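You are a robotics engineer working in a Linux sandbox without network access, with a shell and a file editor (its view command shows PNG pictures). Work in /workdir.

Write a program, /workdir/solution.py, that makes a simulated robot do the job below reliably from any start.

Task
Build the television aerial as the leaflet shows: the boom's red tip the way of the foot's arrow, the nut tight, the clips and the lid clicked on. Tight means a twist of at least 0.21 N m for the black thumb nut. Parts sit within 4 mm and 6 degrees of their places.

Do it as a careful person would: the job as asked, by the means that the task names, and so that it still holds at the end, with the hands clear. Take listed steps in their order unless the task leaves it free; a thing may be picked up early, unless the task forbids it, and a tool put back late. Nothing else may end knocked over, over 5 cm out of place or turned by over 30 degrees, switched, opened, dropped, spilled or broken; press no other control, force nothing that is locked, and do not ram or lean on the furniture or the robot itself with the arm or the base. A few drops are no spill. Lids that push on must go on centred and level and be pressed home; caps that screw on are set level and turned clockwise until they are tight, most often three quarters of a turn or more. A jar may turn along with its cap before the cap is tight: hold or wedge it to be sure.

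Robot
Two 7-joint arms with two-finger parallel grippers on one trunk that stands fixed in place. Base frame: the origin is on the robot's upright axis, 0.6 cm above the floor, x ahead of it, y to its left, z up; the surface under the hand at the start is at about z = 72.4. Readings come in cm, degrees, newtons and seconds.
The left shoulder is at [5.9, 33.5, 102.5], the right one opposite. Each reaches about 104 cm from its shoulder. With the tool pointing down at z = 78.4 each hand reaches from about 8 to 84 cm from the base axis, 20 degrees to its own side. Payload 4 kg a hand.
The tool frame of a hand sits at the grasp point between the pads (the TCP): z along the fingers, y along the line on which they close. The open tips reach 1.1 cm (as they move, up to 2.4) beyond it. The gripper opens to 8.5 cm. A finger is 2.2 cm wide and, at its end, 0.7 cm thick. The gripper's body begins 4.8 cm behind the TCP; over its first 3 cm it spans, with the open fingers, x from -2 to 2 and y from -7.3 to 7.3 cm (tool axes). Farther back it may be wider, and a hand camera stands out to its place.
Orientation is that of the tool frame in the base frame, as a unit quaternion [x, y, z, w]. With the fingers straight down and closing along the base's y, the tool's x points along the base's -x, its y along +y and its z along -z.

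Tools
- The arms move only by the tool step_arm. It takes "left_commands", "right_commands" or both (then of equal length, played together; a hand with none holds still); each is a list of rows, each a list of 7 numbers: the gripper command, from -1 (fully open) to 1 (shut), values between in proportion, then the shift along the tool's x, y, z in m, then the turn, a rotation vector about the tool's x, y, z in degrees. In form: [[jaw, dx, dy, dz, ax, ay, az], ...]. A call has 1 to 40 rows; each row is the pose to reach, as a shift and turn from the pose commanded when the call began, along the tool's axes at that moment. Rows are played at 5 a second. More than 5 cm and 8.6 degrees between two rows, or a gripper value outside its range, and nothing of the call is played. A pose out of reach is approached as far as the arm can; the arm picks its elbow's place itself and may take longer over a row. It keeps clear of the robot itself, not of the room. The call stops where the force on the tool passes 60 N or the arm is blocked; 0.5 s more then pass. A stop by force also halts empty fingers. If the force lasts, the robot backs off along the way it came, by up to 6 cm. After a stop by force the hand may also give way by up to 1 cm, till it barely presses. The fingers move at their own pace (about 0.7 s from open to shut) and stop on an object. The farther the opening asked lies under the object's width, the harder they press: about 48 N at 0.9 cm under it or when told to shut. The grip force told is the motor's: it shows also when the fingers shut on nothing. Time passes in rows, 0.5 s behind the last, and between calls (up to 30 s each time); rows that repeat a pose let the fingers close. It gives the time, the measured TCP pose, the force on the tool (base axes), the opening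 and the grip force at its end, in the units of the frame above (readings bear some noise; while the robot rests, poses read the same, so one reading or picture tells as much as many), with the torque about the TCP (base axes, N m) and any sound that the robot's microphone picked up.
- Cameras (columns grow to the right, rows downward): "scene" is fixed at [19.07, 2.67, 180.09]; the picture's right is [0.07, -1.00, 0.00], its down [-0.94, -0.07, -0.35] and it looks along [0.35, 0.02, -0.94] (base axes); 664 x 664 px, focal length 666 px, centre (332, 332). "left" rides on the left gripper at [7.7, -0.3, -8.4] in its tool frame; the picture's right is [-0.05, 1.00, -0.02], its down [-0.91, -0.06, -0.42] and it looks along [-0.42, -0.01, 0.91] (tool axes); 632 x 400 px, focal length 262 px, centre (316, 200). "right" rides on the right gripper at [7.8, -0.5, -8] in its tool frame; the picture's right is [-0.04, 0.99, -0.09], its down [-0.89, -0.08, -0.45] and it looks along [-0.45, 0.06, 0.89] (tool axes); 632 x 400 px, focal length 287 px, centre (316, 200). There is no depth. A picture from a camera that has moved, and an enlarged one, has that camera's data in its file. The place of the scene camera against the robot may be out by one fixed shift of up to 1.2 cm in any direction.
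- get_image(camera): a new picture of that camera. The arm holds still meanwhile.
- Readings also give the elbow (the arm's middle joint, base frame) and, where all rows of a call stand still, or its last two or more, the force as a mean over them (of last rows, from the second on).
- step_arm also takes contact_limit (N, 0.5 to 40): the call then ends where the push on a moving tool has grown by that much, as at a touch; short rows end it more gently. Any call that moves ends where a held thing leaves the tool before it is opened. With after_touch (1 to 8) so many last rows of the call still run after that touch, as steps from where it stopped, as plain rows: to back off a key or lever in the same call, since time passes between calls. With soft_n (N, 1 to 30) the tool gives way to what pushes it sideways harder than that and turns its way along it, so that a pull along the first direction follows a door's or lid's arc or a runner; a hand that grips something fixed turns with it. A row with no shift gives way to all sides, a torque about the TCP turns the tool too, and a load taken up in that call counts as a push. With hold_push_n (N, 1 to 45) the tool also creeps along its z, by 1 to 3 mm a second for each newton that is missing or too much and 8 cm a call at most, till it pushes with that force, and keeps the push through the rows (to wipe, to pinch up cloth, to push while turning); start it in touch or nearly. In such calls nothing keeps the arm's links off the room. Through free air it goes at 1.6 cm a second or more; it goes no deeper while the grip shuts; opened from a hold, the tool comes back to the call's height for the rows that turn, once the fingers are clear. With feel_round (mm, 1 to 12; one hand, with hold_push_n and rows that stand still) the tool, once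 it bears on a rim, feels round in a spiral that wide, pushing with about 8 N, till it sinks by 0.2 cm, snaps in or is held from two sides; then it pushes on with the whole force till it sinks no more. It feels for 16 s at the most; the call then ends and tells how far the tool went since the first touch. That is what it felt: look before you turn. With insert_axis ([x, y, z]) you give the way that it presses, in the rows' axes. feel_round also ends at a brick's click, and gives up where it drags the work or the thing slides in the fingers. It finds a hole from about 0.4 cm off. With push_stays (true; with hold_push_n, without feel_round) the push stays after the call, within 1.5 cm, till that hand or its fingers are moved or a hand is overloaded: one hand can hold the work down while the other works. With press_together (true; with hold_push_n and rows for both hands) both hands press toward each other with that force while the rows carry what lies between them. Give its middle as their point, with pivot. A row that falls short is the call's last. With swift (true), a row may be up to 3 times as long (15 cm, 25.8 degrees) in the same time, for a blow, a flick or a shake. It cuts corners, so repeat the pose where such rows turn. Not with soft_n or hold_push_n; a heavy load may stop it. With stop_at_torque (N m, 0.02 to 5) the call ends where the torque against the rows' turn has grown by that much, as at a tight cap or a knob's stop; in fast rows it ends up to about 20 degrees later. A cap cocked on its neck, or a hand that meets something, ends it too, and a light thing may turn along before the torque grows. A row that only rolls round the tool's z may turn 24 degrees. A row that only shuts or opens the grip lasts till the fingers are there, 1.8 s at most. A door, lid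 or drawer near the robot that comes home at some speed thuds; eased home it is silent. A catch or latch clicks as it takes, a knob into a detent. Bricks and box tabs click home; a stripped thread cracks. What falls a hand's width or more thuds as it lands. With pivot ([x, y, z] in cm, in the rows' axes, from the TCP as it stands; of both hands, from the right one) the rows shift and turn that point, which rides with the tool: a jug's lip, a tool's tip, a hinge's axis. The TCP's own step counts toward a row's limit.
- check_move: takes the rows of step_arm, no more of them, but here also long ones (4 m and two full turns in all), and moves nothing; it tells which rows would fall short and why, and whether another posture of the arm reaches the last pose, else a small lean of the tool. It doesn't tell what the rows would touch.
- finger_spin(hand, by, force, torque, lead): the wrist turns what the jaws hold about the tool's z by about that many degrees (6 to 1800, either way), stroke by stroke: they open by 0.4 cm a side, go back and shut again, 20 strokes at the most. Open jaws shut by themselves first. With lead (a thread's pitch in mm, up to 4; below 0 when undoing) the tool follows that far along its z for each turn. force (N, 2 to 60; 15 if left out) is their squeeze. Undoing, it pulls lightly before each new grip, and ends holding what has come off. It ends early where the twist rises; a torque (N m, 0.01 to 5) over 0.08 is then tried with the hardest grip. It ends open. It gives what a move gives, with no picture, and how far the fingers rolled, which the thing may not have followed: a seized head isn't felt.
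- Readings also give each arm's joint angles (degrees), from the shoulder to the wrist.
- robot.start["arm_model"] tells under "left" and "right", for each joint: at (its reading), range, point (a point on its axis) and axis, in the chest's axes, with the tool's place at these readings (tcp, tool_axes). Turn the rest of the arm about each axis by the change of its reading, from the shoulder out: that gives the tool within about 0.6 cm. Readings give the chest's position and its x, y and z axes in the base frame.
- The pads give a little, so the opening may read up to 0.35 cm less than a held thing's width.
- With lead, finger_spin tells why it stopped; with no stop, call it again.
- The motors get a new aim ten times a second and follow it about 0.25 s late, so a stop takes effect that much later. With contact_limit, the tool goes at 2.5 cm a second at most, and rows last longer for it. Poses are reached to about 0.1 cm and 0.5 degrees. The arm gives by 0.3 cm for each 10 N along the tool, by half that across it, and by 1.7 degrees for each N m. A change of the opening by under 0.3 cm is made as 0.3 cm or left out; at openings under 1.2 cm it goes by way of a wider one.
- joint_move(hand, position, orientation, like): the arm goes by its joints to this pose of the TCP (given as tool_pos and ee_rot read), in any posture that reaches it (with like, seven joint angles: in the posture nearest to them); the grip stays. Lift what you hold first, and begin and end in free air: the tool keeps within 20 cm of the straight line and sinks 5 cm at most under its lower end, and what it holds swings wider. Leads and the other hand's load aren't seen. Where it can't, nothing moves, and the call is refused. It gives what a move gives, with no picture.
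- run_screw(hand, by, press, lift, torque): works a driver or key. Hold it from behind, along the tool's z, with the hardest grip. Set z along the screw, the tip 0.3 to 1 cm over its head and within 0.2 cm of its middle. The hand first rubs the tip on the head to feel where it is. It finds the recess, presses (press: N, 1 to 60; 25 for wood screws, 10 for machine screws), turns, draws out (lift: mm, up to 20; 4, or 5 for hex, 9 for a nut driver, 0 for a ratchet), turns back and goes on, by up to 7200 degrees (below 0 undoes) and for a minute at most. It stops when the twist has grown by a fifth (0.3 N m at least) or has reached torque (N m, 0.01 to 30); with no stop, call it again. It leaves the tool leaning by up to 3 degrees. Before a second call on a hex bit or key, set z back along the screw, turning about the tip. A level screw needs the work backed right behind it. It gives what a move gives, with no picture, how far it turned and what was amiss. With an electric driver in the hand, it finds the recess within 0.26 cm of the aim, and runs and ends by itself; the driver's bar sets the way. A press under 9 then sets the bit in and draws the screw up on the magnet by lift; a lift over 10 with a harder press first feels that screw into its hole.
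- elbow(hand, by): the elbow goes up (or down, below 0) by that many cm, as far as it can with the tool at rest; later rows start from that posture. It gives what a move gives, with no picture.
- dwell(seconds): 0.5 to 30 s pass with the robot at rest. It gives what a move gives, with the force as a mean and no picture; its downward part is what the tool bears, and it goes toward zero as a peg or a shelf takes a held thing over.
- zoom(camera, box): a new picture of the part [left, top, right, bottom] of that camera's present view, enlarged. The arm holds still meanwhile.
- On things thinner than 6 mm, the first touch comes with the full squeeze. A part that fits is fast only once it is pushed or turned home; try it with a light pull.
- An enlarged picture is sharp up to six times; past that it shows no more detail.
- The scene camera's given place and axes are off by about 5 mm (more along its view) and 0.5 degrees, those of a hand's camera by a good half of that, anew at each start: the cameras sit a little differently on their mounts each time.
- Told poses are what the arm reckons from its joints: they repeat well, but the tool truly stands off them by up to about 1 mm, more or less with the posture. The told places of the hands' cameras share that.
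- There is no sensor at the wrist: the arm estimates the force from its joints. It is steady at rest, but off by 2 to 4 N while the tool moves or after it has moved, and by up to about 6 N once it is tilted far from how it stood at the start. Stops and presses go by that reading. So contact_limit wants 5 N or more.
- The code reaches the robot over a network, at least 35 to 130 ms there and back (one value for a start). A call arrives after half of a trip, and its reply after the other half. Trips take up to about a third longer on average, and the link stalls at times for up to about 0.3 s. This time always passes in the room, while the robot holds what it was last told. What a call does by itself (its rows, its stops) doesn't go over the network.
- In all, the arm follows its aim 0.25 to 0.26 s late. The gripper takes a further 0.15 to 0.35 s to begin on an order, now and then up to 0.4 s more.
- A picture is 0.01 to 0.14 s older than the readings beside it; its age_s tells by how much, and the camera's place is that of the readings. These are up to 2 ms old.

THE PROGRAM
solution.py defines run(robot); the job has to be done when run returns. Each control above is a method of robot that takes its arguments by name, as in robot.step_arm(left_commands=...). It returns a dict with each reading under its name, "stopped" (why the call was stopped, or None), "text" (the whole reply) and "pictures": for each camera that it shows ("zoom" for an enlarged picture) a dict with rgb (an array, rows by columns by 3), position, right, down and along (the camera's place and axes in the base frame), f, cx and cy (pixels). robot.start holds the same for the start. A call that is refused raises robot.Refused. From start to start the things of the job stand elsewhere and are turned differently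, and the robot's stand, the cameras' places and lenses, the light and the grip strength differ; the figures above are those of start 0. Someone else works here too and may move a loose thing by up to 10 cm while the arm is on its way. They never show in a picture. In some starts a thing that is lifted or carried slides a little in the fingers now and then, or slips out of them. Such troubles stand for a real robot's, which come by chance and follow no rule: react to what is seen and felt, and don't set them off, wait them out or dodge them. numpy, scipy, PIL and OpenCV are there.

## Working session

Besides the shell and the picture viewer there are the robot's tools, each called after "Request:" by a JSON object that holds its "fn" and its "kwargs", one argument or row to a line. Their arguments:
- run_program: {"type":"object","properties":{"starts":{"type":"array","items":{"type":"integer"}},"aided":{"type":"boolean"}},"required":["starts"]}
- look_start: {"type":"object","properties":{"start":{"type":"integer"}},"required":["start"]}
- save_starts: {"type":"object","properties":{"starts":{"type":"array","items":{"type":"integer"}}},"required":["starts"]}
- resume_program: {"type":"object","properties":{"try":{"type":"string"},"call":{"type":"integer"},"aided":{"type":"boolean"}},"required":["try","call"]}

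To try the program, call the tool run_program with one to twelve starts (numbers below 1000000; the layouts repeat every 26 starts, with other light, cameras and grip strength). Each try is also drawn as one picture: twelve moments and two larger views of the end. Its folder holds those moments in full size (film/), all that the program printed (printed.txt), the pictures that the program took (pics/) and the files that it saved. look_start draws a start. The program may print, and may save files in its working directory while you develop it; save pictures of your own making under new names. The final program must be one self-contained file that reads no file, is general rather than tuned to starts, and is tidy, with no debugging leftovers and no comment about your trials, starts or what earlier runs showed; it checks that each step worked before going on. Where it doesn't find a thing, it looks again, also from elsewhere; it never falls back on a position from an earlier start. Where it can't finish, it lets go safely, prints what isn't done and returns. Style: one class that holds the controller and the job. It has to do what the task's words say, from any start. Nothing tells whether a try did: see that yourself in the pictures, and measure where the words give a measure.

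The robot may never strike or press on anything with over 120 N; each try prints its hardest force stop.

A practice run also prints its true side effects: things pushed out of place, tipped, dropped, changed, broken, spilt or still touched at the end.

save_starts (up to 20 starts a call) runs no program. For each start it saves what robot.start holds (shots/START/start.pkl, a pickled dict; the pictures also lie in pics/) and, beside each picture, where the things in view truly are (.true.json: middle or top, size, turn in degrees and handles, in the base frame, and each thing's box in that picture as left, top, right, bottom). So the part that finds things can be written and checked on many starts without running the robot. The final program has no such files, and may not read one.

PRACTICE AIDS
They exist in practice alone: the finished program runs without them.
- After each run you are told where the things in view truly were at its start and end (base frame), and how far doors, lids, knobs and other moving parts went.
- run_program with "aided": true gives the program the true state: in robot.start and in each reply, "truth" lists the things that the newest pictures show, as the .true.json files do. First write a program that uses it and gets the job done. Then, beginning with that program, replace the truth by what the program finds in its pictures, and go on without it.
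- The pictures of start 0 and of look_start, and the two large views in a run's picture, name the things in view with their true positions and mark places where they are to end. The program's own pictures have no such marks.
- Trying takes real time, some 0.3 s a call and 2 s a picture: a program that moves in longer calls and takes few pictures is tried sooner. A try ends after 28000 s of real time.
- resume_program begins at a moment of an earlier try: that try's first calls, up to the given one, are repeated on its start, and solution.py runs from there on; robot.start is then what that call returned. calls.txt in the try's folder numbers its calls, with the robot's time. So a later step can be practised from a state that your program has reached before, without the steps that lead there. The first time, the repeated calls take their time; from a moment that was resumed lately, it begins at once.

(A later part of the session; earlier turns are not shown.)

```bash
cd /workdir && wc -l src/* && cat src/30_plan.py
```

```text
  214 src/10_geom.py
   85 src/15_parts.py
  113 src/20_vision.py
  263 src/25_find.py
  196 src/30_plan.py
  854 src/40_job.py
 1725 total
# ---------------------------------------------------------------- reach, paths and grips

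SIDE_OF = {"left": 1, "right": -1}
OTHER = {"left": "right", "right": "left"}
WIDE_OPEN = 8.5
STAND_OFF = 6.5  # how far short of a grip the hand stops to look
FIRM = 1.0  # a narrower grip pinches a wire, round which the part can roll


def arm_of(start, hand):
    """An arm's joint axes as they stand at the start, its shoulder and the lengths of its links."""
    told, chest = start["arm_model"][hand], shift(*start["chest position"])
    chest[:3, :3] = np.transpose(start["chest axes"])
    tool = shift(*told["tcp"])
    tool[:3, :3] = Rotation.from_matrix(np.transpose(told["tool_axes"])).as_matrix()
    points, tool = carry(chest, told["point"]), chest @ tool
    upper, fore, wrist = np.linalg.norm(np.diff([*points[1::2], tool[:3, 3]], axis=0), axis=1)
    return SimpleNamespace(points=points, axes=unit(told["axis"] @ chest[:3, :3].T), angles=np.array(told["at"]),
                           limits=np.transpose(told["range"]) + [[4], [-4]], tool=tool, shoulder=points[1],
                           upper=upper, fore=fore, wrist=wrist, side=SIDE_OF[hand])


def stance(arm, angles):
    """Where the arm's joints and its tool are at these joint angles."""
    moved, points, axes = np.eye(4), [], []
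    for point, axis, angle in zip(arm.points, arm.axes, angles - arm.angles):
        moved = moved @ shift(*point) @ turn(*axis * angle) @ shift(*-point)
        points.append(carry(moved, point))
        axes.append(moved[:3, :3] @ axis)
    return SimpleNamespace(points=np.array(points), axes=np.array(axes), tool=moved @ arm.tool)


def joint_angles(arm, tool, like):
    """The joint angles near the given ones that put the tool at the pose; the upper arm's roll is kept."""
    angles, free = np.array(like, float), [0, 1, 3, 4, 5, 6]
    for _ in range(40):
        now = stance(arm, angles)
        miss = np.r_[(tool - now.tool)[:3, 3], 0.5 * turn_of(tool @ inv(now.tool))]
        if np.linalg.norm(miss) < 0.01:
            break
        effects = np.c_[np.radians(np.cross(now.axes, now.tool[:3, 3] - now.points)), 0.5 * now.axes][free]
        step = np.linalg.solve(effects @ effects.T + 1e-4 * np.eye(6), effects @ miss)
        angles[free] += step / max(1.0, np.abs(step).max() / 15)
    return np.clip(angles, *arm.limits)


def elbow_up(arm, tool):
    """The joint angles that put the tool at the pose with the elbow up."""
    stand = posture(arm, tool)
    return joint_angles(arm, tool, [stand.inboard, 35, 0, 90, arm.side * stand.roll, stand.bend, -arm.side * stand.twist])


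def posture(arm, tools):
    """How the arm stands, elbow up, at each of the tool poses: the forearm's roll, the wrist's bend and its twist."""
    x, z = tools[..., :3, 0], tools[..., :3, 2]
    out = tools[..., :3, 3] - arm.wrist * z - arm.shoulder
    reach = np.linalg.norm(out, axis=-1, keepdims=True)
    along = np.minimum((reach ** 2 + arm.upper ** 2 - arm.fore ** 2) / (2 * reach), arm.upper)
    elbow = unit(out) * along + unit(UP - out * out[..., 2:] / reach ** 2) * np.sqrt(arm.upper ** 2 - along ** 2)
    fore, hinge = unit(out - elbow), unit(np.cross(UP, out))
    return SimpleNamespace(out=out, reach=reach[..., 0], inboard=-arm.side * heading(out.T),
                           roll=heading([(np.cross(hinge, fore) * z).sum(-1), (hinge * z).sum(-1)]),
                           bend=np.degrees(np.arccos(np.clip((fore * z).sum(-1), -1, 1))),
                           twist=heading([(fore * x).sum(-1), (np.cross(x, fore) * z).sum(-1)]))


def effort(arm, tools, most_lean=42.0):
    """What each of the tool poses costs the arm; infinite where it, or its stand-off, is out of reach."""
    stand = posture(arm, tools)
    lean = np.degrees(np.arccos(np.clip(-tools[..., 2, 2], -1, 1)))
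    reaches = np.array([stand.reach, np.linalg.norm(stand.out - STAND_OFF * tools[..., :3, 2], axis=-1)])
    cost = ((lean / 25) ** 2 + (stand.twist / 140) ** 4 + (stand.inboard / 60) ** 2
            + np.maximum(stand.reach - 62, 0) / 10 + np.maximum(22 - stand.bend, 0) / 15)
    possible = ((lean < most_lean) & (np.abs(stand.twist) < 160) & (np.abs(stand.roll) < 125) & (stand.bend > 12)
                & (stand.bend < 108) & (reaches.min(0) > 27) & (reaches.max(0) < arm.upper + arm.fore - 1.5)
                & (stand.inboard < 72))
    return np.where(possible, cost, np.inf)


def feasible(costs):
    """The indices of the finite costs, the least first."""
    return np.argsort(costs)[:np.isfinite(costs).sum()]


def raised(arm, angles, height):
    """The joint angles with the tool taken up to that height, and drawn in where the arm is too short for it."""
    tool = stance(arm, angles).tool
    if tool[2, 3] > height - 0.2:
        return angles
    tool[2, 3] = height
    stand = posture(arm, tool)
    excess = max(stand.reach - (arm.upper + arm.fore - 0.6), 0)
    return joint_angles(arm, shift(*-excess * unit(stand.out)) @ tool, angles)


def joint_path(arm, *stops):
    """The tool's poses while all joints turn evenly from each set of angles to the next."""
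    for start, end in zip(stops, stops[1:]):
        count = max(apart(stance(arm, start).tool, stance(arm, end).tool) / 1.5, np.abs(end - start).max() / 5)
        yield from (stance(arm, angles).tool for angles in np.linspace(start, end, 2 + int(count))[1:])


def sweep(arm, start, goal):
    """Poses along the straight line, the wrist turning the way round that its range allows."""
    (yaw, lean), (last_yaw, last_lean) = yaw_and_lean(start), yaw_and_lean(goal)
    twist = posture(arm, goal).twist - posture(arm, start).twist
    swing = twist + wrap(last_yaw - yaw - twist)
    count = 2 + int(max(apart(start, goal) / 2, abs(swing) / 6, np.linalg.norm(last_lean - lean) / 6))
    return [tool_pose(start[:3, 3] + u * (goal - start)[:3, 3], yaw + u * swing, lean + u * (last_lean - lean))
            for u in np.linspace(0, 1, count)]


def paced(path, stride):
    """One pose a row along the path, easing in and out."""
    path = np.array(path)
    turns = Rotation.from_matrix(path[:, :3, :3])
    rows = np.maximum(np.linalg.norm(np.diff(path[:, :3, 3], axis=0), axis=1) / stride,
                      np.degrees((turns[1:] * turns[:-1].inv()).magnitude()) / 8.0)
    marks = np.r_[0, np.cumsum(rows + 1e-6)]
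    speeds = np.r_[0.4, np.ones(int(marks[-1] + 0.2)), 0.6, 0.3] if marks[-1] > 1 else np.ones(1)
    at = np.minimum(np.cumsum(speeds) / speeds.sum(), 1) * marks[-1]
    poses = np.tile(np.eye(4), (len(at), 1, 1))
    poses[:, :3, :3] = Slerp(marks, turns)(at).as_matrix()
    poses[:, :3, 3] = np.transpose([np.interp(at, marks, path[:, axis, 3]) for axis in range(3)])
    return poses


@lru_cache(maxsize=None)
def grips(kind, scale):
    """The ways to hold a part: tool poses in its frame, each with the width between the pads and a cost."""
    found = []

    def add(point, facing, width, depths, cost=0.0, pitches=range(-180, 180, 10), flips=(0, 180)):
        for pitch, flip, (rank, depth) in itertools.product(pitches, flips, enumerate(depths)):
            pose = (shift(*np.multiply(point, scale)) @ facing @ turn(x=180) @ turn(y=pitch) @ turn(z=flip)
                    @ shift(z=depth * scale - tip_reach(width * scale)))
            found.append((pose, width * scale, cost + 0.35 * rank ** 2))

    crosswise, steep = turn(z=90), range(-40, 41, 10)
    if kind in ROD_LENGTH:
        add((0, 0, 2.35), crosswise, 1.58, (0.6, 0.3, 0.1), 0.0, range(-60, 61, 10))
        add((0, 0, 0.7), UPRIGHT, 2.36, (0.55, 0.3), 1.5, range(70, 291, 10))
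        for out, side, roll in itertools.product((2.7, 3.5, 4.4, 5.3, 6.2, 8.5, 11.0), SIDES, range(0, 360, 9)):
            if out < ROD_LENGTH[kind] / 2 - 0.7:
                add((0, side * out, 2.35), turn(y=roll) @ crosswise, 0.76, (0.8, 0.5, 0.35), 0.3 * out,
                    range(-48, 49, 12))
    elif kind == "dipole":
        add((0, 0, 2.5), crosswise, 4.0, (0.8, 0.4))
        for y in (-5.5, -3.8, 3.8, 5.5):
            add((0, y, 2.5), crosswise, 3.0, (0.9,), 0.6 * abs(y))
            for side, roll in itertools.product(SIDES, range(45, 136, 9)):
                add((1.2 * side, y, 2.5), turn(y=side * roll) @ crosswise, 0.64, (0.7,), 0.8 * abs(y), steep)
    elif kind == "foot":
        add((0, 0, 5.3), UPRIGHT, 2.42, (2.6, 1.8, 1.0), 0.0, steep)
    elif kind == "boom":
        for x, flip, roll in itertools.product((-5.5, -3.4, 0, 3.4, 5.5, 6.6), (0, 180), range(0, 360, 90)):
            hole_unseen = x > 0 if flip == 0 else x < 0
            if roll % 180 == 0 or all(abs(x - rib) > 2 for rib in itertools.chain(*RIBS.values())):
                add((x, 0, 0.75), turn(x=roll), 1.49, (0.4, 0.1), 0.4 * abs(x) + 2.0 * hole_unseen, steep, [flip])
    elif kind == "nut":
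        for yaw in range(0, 180, 15):
            add((0, 0, 1.2), turn(z=yaw), 2.8, (0.65, 0.4, 0.1))
    elif kind == "lid":
        add((0, 0, 0.67), crosswise, 4.56, (0.27, 0.02))
        add((0, 0, 0.67), UPRIGHT, 5.16, (0.27, 0.02), 0.3)
    else:
        add((0, 0, 1.1), UPRIGHT, 1.4, (0.4, 0.25))
        add((0, 0, 1.1), crosswise, 1.3, (0.4, 0.25), 1.0)
        for facing, width in ((UPRIGHT, 3.76), (crosswise, 3.16)):
            add((0, 0, 0.08), facing, width, (0.5, 0.3), 0.0, range(90, 271, 10))
    poses, widths, costs = (np.array(column) for column in zip(*found))
    return SimpleNamespace(poses=poses, widths=widths, costs=costs)


def meetings(giving, taking, side, points):
    """Poses for a part at which two hands with these grips face each other, the giver on the given side."""
    y = side * unit(taking[:3, 2] - giving[:3, 2])
    x = unit(np.cross(giving[:3, 2] + taking[:3, 2] + 0.001 * giving[:3, 0], y))
    frame = shift(*taking[:3, 3])
    frame[:3, :3] = np.c_[x, y, np.cross(x, y)]
    turns = [turn(z=yaw) @ turn(y=roll) @ inv(frame) for yaw in (0, -25, 25) for roll in range(0, 360, 30)]
    return np.concatenate([shift(*point) @ turns for point in points])


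def alike(kind):
    """The turns after which a part fits its seat just the same."""
    return [turn(z=yaw) for yaw in range(0, 360, {"foot": 360, "boom": 360, "nut": 30}.get(kind, 180))]


def misfit(kind, pose, seat):
    """How far a part is from its seat: the shift in the seat's axes, and the angle."""
    off = inv(seat) @ pose
    angle = tilt(off) if kind == "nut" else min(np.linalg.norm(turn_of(off @ same)) for same in alike(kind))
    return off[:3, 3], angle
```

View /workdir/tmp/a.png

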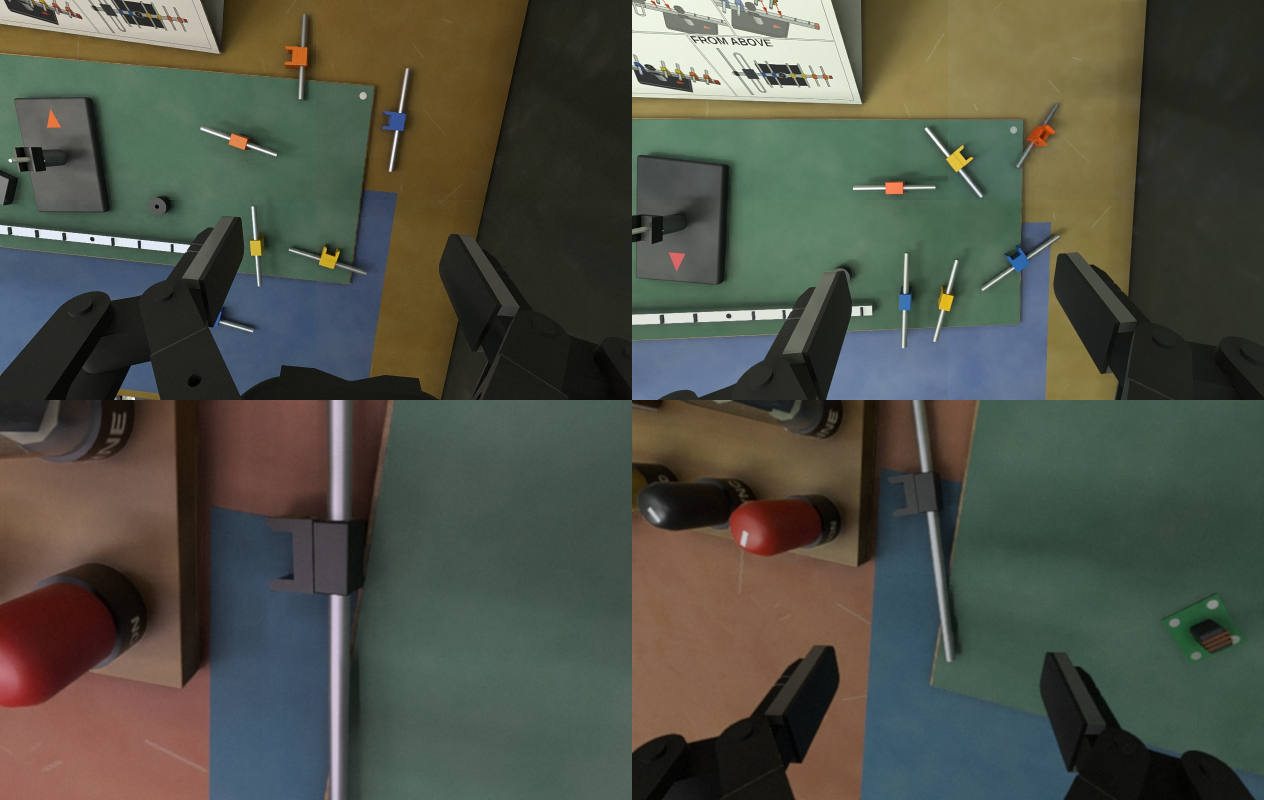

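```bash
cd /workdir && sed -n 1,430p src/40_job.py
```

```text
# ---------------------------------------------------------------- the controller and the job

ROUGH_LEVEL = 73.5  # the table's height, give or take 2 cm, till the board is measured
SEEN = 0.58  # the score from which a fit counts
NUT_TORQUE = 0.45
TRIES = 7

# A step of the leaflet: the part, what it goes on, its seat there, and how far above the seat it enters.
Step = namedtuple("Step", "kind base seat entry")
STEPS = [Step("boom", "foot", (0, 0, 5.5), 2.6), Step("nut", "foot", (0, 0, 7.0), 1.1),
         *[Step(kind, "boom", (RIBS[kind][0], 0, 0.45), 1.1) for kind in ("dipole", "reflector")],
         Step("balun", "dipole", (0, 0, 1.93), 1.4), Step("lid", "dipole", (0, 0, 2.85), 0.6),
         *[Step(kind, "boom", (x, 0, 0.45), 1.1) for kind in ("blue", "yellow", "orange") for x in RIBS[kind]]]


class AerialBuilder:
    """Drives the robot through the leaflet's steps. A step that goes wrong raises RuntimeError and is tried again."""

    def __init__(self, robot):
        self.robot, self.last = robot, dict(robot.start)
        self.arms = {hand: arm_of(robot.start, hand) for hand in SIDE_OF}
        self.opening = dict.fromkeys(SIDE_OF, WIDE_OPEN)
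        self.mount_error = {hand: np.eye(4) for hand in SIDE_OF}
        self.held = {}
        self.parts, self.reserved, self.mirages = [], [], []
        self.board = self.site = self.scale = self.room = None
        self.clicks = self.setbacks = 0
        self.aerial_moved = False

    # ------------------------------------------------------------ what is known of the parts

    def part(self, kind):
        return next(part for part in self.parts if part.kind == kind)

    def known(self, *apart_from):
        return [part for part in self.parts if part.known and all(part is not other for other in apart_from)]

    def built(self):
        return [part for part in self.parts if part.built]

    def lose(self, part, how):
        part.known = part.built
        self.aerial_moved |= part.built
        raise RuntimeError(f"the {part.kind} {how}")

    # ------------------------------------------------------------ readings and moves

    def call(self, name, **arguments):
        """Calls a control of the robot, and keeps track of clicks and of what the hands hold."""
        reply = getattr(self.robot, name)(**arguments)
        self.last.update(reply)
        self.clicks += any(sound in str(reply.get("heard")) for sound in ("snap", "click"))
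        for hand, part in list(self.held.items()):
            motion = self.pose(hand) @ inv(part.pose @ part.grip)
            for carried in self.built() if part.built else [part]:
                carried.pose = motion @ carried.pose
            if self.width(hand) < 0.25 or "left the tool" in str(reply["stopped"]):
                self.lose(self.held.pop(hand), "slipped out of the fingers")
        return reply

    def pose(self, hand):
        pose = shift(*self.last[f"{hand}_tool_pos"])
        pose[:3, :3] = Rotation.from_quat(self.last[f"{hand}_ee_rot"]).as_matrix()
        return pose

    def joints(self, hand):
        return np.array(self.last[f"{hand}_joint angles"])

    def width(self, hand):
        return self.last[f"{hand}_width"]

    def push(self, hand):
        return self.last[f"{hand}_contact_force"][2]

    def play(self, hand, rows, **options):
        """Plays rows of shifts (cm) and turns; tells whether the call was stopped."""
        jaw = np.clip(1 - 2 * self.opening[hand] / WIDE_OPEN, -1, 1)
        rows = np.c_[np.full(len(rows), jaw), np.multiply(rows, [0.01] * 3 + [1] * 3)].round(6)
        return bool(self.call("step_arm", **{f"{hand}_commands": rows.tolist()}, **options)["stopped"])

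    def follow(self, hand, path, stride=3.0, **options):
        """Moves the tool along the poses; tells whether it was stopped."""
        poses = paced([self.pose(hand), *path], stride)
        for chunk in np.array_split(poses, -(-len(poses) // 21)):
            steps = inv(self.pose(hand)) @ chunk
            if np.linalg.norm(steps[0, :3, 3]) > 4.9 or np.linalg.norm(turn_of(steps[0])) > 8.4:
                steps = [*paced([np.eye(4), steps[0]], 3.0), *steps[1:]]
            if self.play(hand, [[*step[:3, 3], *turn_of(step)] for step in steps], **options):
                return True
        return False

    def swing(self, hand, angles):
        """Goes to the joint angles, which keeps the elbow up; tells whether it was stopped."""
        path = list(joint_path(self.arms[hand], self.joints(hand), angles))
        try:
            return bool(self.call("joint_move", hand=hand, position=path[-1][:3, 3].tolist(), like=angles.tolist(),
                                  orientation=Rotation.from_matrix(path[-1][:3, :3]).as_quat().tolist())["stopped"])
        except self.robot.Refused:
            return self.follow(hand, path)

    def feel(self, hand, goal, force=6.0, stride=0.35):
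        """Moves gently toward the goal; tells whether it met something."""
        return self.follow(hand, [goal], stride, contact_limit=force)

    def jaws(self, hand, opening):
        if abs(opening - self.opening[hand]) > 0.05:
            self.opening[hand] = opening
            self.play(hand, np.zeros((2, 6)))

    def back_off(self, hand, way=STAND_OFF):
        self.follow(hand, [self.pose(hand) @ shift(z=-way)], 2.0)

    def lift(self, hand, height):
        self.follow(hand, [shift(z=height) @ self.pose(hand)], 1.2)

    # ------------------------------------------------------------ keeping clear

    def floor(self, sunk=0.0):
        return body(self.room.floor, self.board.pose @ shift(z=-BOARD_THICKNESS - sunk))

    def hand_body(self, hand):
        return body(hand_model(round(self.width(hand), 1)), self.pose(hand))

    def obstacles(self, apart_from):
        return self.known(apart_from) + [self.room]

    def load(self, hand, tool):
        """The hand and what it holds, with the tool at the given pose."""
        bodies = [body(self.hand_body(hand).model, tool)]
        if hand in self.held:
            bodies.append(body(self.held[hand].model, tool @ inv(self.held[hand].grip)))
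        return bodies

    def route(self, hand, goal):
        """The lowest free way to the goal, as joint angles; with no room to turn on it, by way of mid-table."""
        arm, start, others = self.arms[hand], self.pose(hand), [self.hand_body(OTHER[hand])]
        if self.room is not None:
            others += self.obstacles(self.held.get(hand)) + [self.board, self.floor()]
        ends = [(pose, clearance(self.load(hand, pose), others) - 0.3) for pose in (start, goal)]

        def is_free(stops, widening):
            """Near the ends the way may be as tight as they are; away from them the margin widens."""
            for pose in joint_path(arm, *stops):
                margin = min(1.8, *(room + widening * np.linalg.norm((pose - end)[:2, 3]) for end, room in ends))
                if clearance(self.load(hand, pose), others, margin) < margin:
                    return False
            return True

        def way_out(angles):
            """From under something that overhangs, the hand first goes back or sideways."""
            tool = stance(arm, angles).tool
            steps = [way * far for far in (0, 4, 8, 12, 16) for way in (-tool[:3, 2], *np.eye(2, 3), *-np.eye(2, 3))]
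            outs = (joint_angles(arm, shift(*step) @ tool, angles) for step in steps[4:])
            return next((out for out in outs if is_free([angles, out], 0.0) and clearance(
                self.load(hand, stance(arm, out).tool), others) > 0 and is_free([out, raised(arm, out, ROUGH_LEVEL + 24)], 0.15)), angles)

        first, last, (low, high) = self.joints(hand), elbow_up(arm, goal), sorted((start[2, 3], goal[2, 3]))
        leaving, arriving, middle = way_out(first), way_out(last), elbow_up(arm, tool_pose((48, 20 * arm.side, low), 0))
        for vias in ([], [np.r_[middle[:6], angles[6]] for angles in (first, last)]):
            for height in (low, *np.arange(high if high < low + 8 else low + 4, ROUGH_LEVEL + 38, 3.0)):
                stops = [leaving, *(raised(arm, angles, height) for angles in (leaving, *vias, arriving)), arriving]
                if is_free(stops, 0.15):
                    return [b for a, b in zip([first, *stops], [*stops, last]) if np.any(a != b)]
        raise RuntimeError(f"no free way for the {hand} hand")

    def travel(self, hand, goal):
        """Takes the hand through free air to the goal."""
        if any(self.swing(hand, angles) for angles in self.route(hand, goal)) or apart(self.pose(hand), goal) > 2.0:
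            raise RuntimeError(f"the {hand} hand was held up on its way")

    def park(self, hand):
        goal = tool_pose((40, 42, 103) if hand == "left" else (62, -29, 104), 0)
        if apart(self.pose(hand), goal) > 3:
            self.travel(hand, goal)

    # ------------------------------------------------------------ looking

    def view(self, hand, picture):
        camera = shift(*picture["position"])
        camera[:3, :3] = Rotation.from_matrix(np.c_[picture["right"], picture["down"], picture["along"]]).as_matrix()
        fingers = body(hand_model(round(self.width(hand), 1), False), self.pose(hand))
        return make_view(picture, hand, camera @ self.mount_error[hand], [fingers, self.hand_body(OTHER[hand])])

    def zoom(self, hand, corner, size):
        return self.call("zoom", camera=hand, box=np.r_[corner, corner + size].astype(int).tolist())["pictures"]["zoom"]

    def sharp_view(self, hand):
        """The camera's whole view, put together from four enlarged quarters."""
        whole = self.call("get_image", camera=hand)["pictures"][hand]["rgb"]
        height, width = whole.shape[0] // 2, whole.shape[1] // 2
        rgb = np.zeros((4 * height, 4 * width, 3), np.float32)
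        for x, y in ((width, height), (0, height), (width, 0), (0, 0)):
            quarter = self.zoom(hand, np.array([x, y]), (width, height))
            gain = whole[y:y + height, x:x + width].mean((0, 1)) / quarter["rgb"].mean((0, 1))
            rgb[2 * y:2 * (y + height), 2 * x:2 * (x + width)] = np.minimum(quarter["rgb"] * gain, 255)
        return self.view(hand, {**quarter, "rgb": rgb})

    def close_views(self, hand, point, span):
        """The camera's view, and an enlarged one that takes in the span round the point."""
        wide = self.view(hand, self.call("get_image", camera=hand)["pictures"][hand])
        whole = np.array(wide.tone.shape[1::-1])
        size = whole * np.clip(span * wide.f / np.linalg.norm(point - wide.eye) / whole[1], 0.2, 0.7)
        corner = np.clip(project(wide, point) - size / 2, 0, whole - size)
        return [wide, self.view(hand, self.zoom(hand, corner, size))]

    def calibrate(self, hand):
        """Finds how the camera really sits on the hand, from the finger pads at three openings."""
        side, pairs = SIDE_OF[hand], []
        self.park(OTHER[hand])
        self.travel(hand, tool_pose((40, 12 * side, ROUGH_LEVEL + 13), -90 * side))
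        for opening in (2.0, 5.0, WIDE_OPEN):
            self.jaws(hand, opening)
            view = self.sharp_view(hand)
            view.screens = []
            pairs.append((pad_model(self.width(hand)), view))
        tool = self.pose(hand)
        found = max((fit(pairs, tool @ shift(z=z), 0.3, 0.3, carry(inv(tool), view.eye)) for z in (0, -0.4, 0.4)),
                    key=lambda found: found.score)
        if found.score > 0.75:
            self.mount_error[hand] = self.mount_error[hand] @ inv(view.camera) @ tool @ inv(found.pose) @ view.camera

    def overlook(self, hand, x, y, yaw=0.0):
        self.park(OTHER[hand])
        self.travel(hand, tool_pose((x, y, ROUGH_LEVEL + 30), yaw, (8 + x / 7, 0)))
        self.jaws(hand, WIDE_OPEN)
        return self.sharp_view(hand)

    def survey(self, offset=0.0):
        """Views of the whole table from above."""
        return [self.overlook(hand, x - offset, y + offset, -4 * offset)
                for hand, inner, outer in (("right", -8, -29), ("left", 14, 36))
                for x, y in ((36, (inner + outer) / 2), (54, inner), (71, inner), (71, outer), (54, outer))]

    def views_over(self, point):
        """Views from above of the table round the point, taken with an empty hand."""
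        x, y = np.clip(point[0] - 6, 32, 66), np.clip(point[1], -22, 40)
        hand = min(SIDE_OF, key=lambda hand: (hand in self.held, SIDE_OF[hand] * (3 - y)))
        return [self.overlook(hand, x + ahead, y + aside) for ahead, aside in ((5, -7), (-3, 0), (5, 8))]

    def take_stock(self):
        """Measures the kit's size, the board and the room round it, and finds the parts."""
        views = self.survey(2.0 * (self.setbacks % 3))
        foot = measure_foot(views, ROUGH_LEVEL)
        if foot is None:
            raise RuntimeError("the foot is nowhere to be seen")
        board = self.board = find_board(views, foot.pose[2, 3])
        depth, length = board.half
        board.model = make_model([box(depth, length, (-BOARD_THICKNESS, 0))], pitch=1.0)
        self.room = find_room(views, board)
        self.room.floor = make_model([box(100, 100, (-20, 0))], pitch=30.0)
        site = board.pose @ shift(-depth - 12.5, 0, -BOARD_THICKNESS) @ turn(z=90)
        self.site = site @ shift((3.0 - site[1, 3]) / site[1, 0])
        self.scale = round(foot.scale, 3)
        boom = search(views, "boom", self.scale, board)
        if boom is not None:
            sized = fit([(part_model("boom", self.scale), view) for view in views], boom.pose, 0.2, 0.2, stretch=0.01)
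            self.scale = round(self.scale * (1 + 2 * sized.growth) / 3, 3)
        self.parts = [SimpleNamespace(kind=kind, model=part_model(kind, self.scale), pose=None, known=False,
                                      hunted=False, built=False, clicks=np.inf, presses=0)
                      for kind in PATCHES for _ in RIBS.get(kind, [0])]
        self.part("foot").pose, self.part("foot").known = foot.pose, True
        missing = [part for part in self.parts[1:] if not self.find(part, views)]
        views.clear()
        if missing:
            views = self.survey(4.0)
            for part in missing:
                self.find(part, views)

    def find(self, part, views, **options):
        """Seeks a part in wide views; tells whether it was found."""
        found = search(views, part.kind, self.scale, self.board, self.known(), mirages=self.mirages, **options)
        if found is not None:
            part.pose, part.known = found.pose, True
        return part.known

    def hunt(self, part):
        """Looks for a missing part, however it lies: from above where it was last, then all over the table."""
        near, part.pose, part.hunted = None if part.pose is None else part.pose[:3, 3], None, True
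        looks = [partial(self.views_over, near)] * (near is not None) + [partial(self.survey, 4.0), self.survey]
        heights = [0.0] + [7.0 * self.scale] * self.part("boom").built
        for look in looks:
            views = look()
            if any(self.find(part, views, near=near, tumbled=True, height=height) for height in heights):
                return
        self.mirages = []
        raise RuntimeError(f"the {part.kind} is nowhere to be seen")

    def move_aerial(self, motion):
        for part in self.built():
            part.pose = motion @ part.pose

    def hunt_aerial(self):
        """Finds what is built so far after it has been moved."""
        base = self.part("boom" if self.part("boom").built else "foot")
        found = search(self.views_over(base.pose[:3, 3]), base.kind, self.scale, self.board,
                       height=apart(base.pose, self.part("foot").pose))
        if found is not None:
            self.move_aerial(found.pose @ inv(base.pose))
        self.aerial_moved = False

    def past_others(self, part, views):
        """The views, with the part's neighbours as things that may hide it."""
        return [screened(view, [other for other in self.known(part) if apart(other.pose, part.pose) < 25])
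                for view in views]

    def refit(self, part, views, slack, angle):
        """Corrects a part's pose; tells whether the views show it there."""
        pairs = [(part.model, view) for view in self.past_others(part, views)]
        found = fit(pairs, part.pose, slack, tilt_doubt(part.kind, angle), part.model.middle)
        seen = found.count >= 40 and found.score > SEEN
        if seen:
            part.pose = found.pose
        return seen

    def refit_held(self, hand, views, sideways=0.05):
        """Measures how the held part sits between the pads now."""
        part, tool = self.held[hand], self.pose(hand)
        pinch = carry(part.grip, (0, 0, tip_reach(part.width) - 0.6))
        roll = 0.5 if part.width > FIRM else 4.0
        found = max((fit([(part.model, view) for view in views], part.pose, (slack, sideways, slack),
                         (roll, 12 * slack, 10 * sideways), pinch, axes=tool[:3, :3]) for slack in (0.15, 0.6)),
                    key=lambda found: round(found.score, 2))
        if found.score < SEEN:
            raise RuntimeError(f"the {part.kind} has shifted in the fingers")
        part.pose, part.grip = found.pose, inv(found.pose) @ tool

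    def refit_aerial(self, views, point):
        """Corrects the pose of all that is built so far, which may have slid on the mat."""
        frame, loose = shift(*point), self.known(*self.built())
        pairs = [(joined(self.built(), frame), screened(view, loose)) for view in views]
        found = fit(pairs, frame, (0.35, 0.35, 0.08), (0.1, 0.1, 1.5))
        if found.score < SEEN - 0.03 * self.setbacks:
            self.lose(self.part("foot"), "has been moved")
        self.move_aerial(found.pose @ inv(frame))

    def inspect(self, hand, part):
        """Checks from close by that a loose part is where it was, and corrects its neighbours' poses too."""
        self.jaws(hand, WIDE_OPEN)
        span = min(max(part.model.high - part.model.low) + 3, 14)
        views = self.close_views(hand, carry(part.pose, part.model.middle), span)
        found = close_fit(self.past_others(part, views), part.kind, self.scale, part.pose)
        hunted, part.hunted = part.hunted, False
        if found.count < 40 or found.score < (0.45 if hunted else SEEN):
            self.mirages += [body(part.model, part.pose)] * hunted
            self.lose(part, "isn't where it was")
        part.pose = found.pose
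        for other in self.known(part):
            if not other.built and clearance([other], [part], 5) < 5:
                self.refit(other, views[:1], 0.15, 2.0)

    # ------------------------------------------------------------ taking and putting down

    def room_for(self, part, pose, grip, opening):
        """How clear of everything the hand stays on its way in to a grip on the part at the pose."""
        sunk = self.board.pose[2, 3] - carry(pose, part.model.points)[:, 2].min()
        ground = [self.floor(np.clip(sunk - BOARD_THICKNESS, 0, MAT_THICKNESS)),
                  body(self.board.model, self.board.pose @ shift(z=-np.clip(sunk, 0, 0.3) * (sunk < 0.4)))]
        hands = [body(hand_model(round(opening, 1)), pose @ grip @ shift(z=-back)) for back in (0, 1.5, 4)]
        if clearance(hands[:1], ground, 0.15) < 0.15 or clearance(hands[:1], [body(part.model, pose)], 0.1) < 0.1:
            return -1.0
        return clearance(hands, self.obstacles(part), 1.0)

    def plan_grip(self, part, onward=None, suits=None):
        """The best grip on a loose part as (hand, index, opening), or None.

        onward(hand) gives each grip's cost for what is to follow; suits(hand, grip, width) has the last word.
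        """
        ways, options = grips(part.kind, self.scale), []
        for hand, arm in self.arms.items():
            costs = ways.costs + effort(arm, part.pose @ ways.poses, min(42.0 + 10 * self.setbacks, 62.0))
            costs += onward(hand) if onward else 0.0
            options += [(costs[index], hand, index) for index in np.flatnonzero(costs < np.inf)]
        best, least = None, np.inf
        for cost, hand, index in sorted(options):
            if cost >= least:
                break
            for play, toll in ((1.5, 0.0), (0.9, 0.6)):
                grip, width = ways.poses[index], ways.widths[index]
                room = self.room_for(part, part.pose, grip, width + play)
                total = cost + toll + 4 * (1 - room) ** 2
                if room > 0.1 and total < least and (suits is None or suits(hand, grip, width) is not None):
                    best, least = (hand, index, width + play), total
        return best

    def close_on(self, hand, part, index, opening):
        """Goes in from the stand-off, shuts the fingers and checks what they have."""
        ways = grips(part.kind, self.scale)
        goal, width = part.pose @ ways.poses[index], ways.widths[index]
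        self.jaws(hand, opening)
        if self.feel(hand, goal, 6.0, 0.45):
            self.back_off(hand, 0.3)
        if apart(self.pose(hand), goal) > 0.55:
            raise RuntimeError(f"the fingers met something over the {part.kind}")
        self.jaws(hand, 0.0)
        if not max(width - 0.4, 0.3) < self.width(hand) < width + 0.3:
            self.jaws(hand, opening)
            raise RuntimeError(f"the fingers missed the {part.kind}")
        off = inv(goal) @ self.pose(hand)
        part.grip, part.width = ways.poses[index] @ shift(off[0, 3], 0, off[2, 3]), width

    def take(self, part, plan):
        """Looks closely at a loose part and grips it as plan() says; gives the hand."""
        for _ in range(4):
            choice = plan()
            if choice is None:
                raise RuntimeError(f"no way to grip the {part.kind}")
            hand, index, opening = choice
            grip = grips(part.kind, self.scale).poses[index]
            self.park(OTHER[hand])
            self.travel(hand, part.pose @ grip @ shift(z=-STAND_OFF))
            self.inspect(hand, part)
            if self.room_for(part, part.pose, grip, opening) > 0.05:
                self.close_on(hand, part, index, opening)
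                self.held[hand] = part
                return hand
        raise RuntimeError(f"no room for the fingers at the {part.kind}")

    def pick_up(self, part, plan):
        """Takes a part and lifts it, unless something holds it down; gives the hand."""
        hand = self.take(part, plan)
        start = self.pose(hand)
        if self.feel(hand, shift(z=4.0) @ start, 10.0, 0.5):
            self.follow(hand, [start], 0.5)
            self.let_go(hand)
            raise RuntimeError(f"the {part.kind} is caught")
        return hand

    def let_go(self, hand, play=1.2):
        part = self.held.pop(hand)
        self.jaws(hand, max(self.width(hand), part.width) + play)
```

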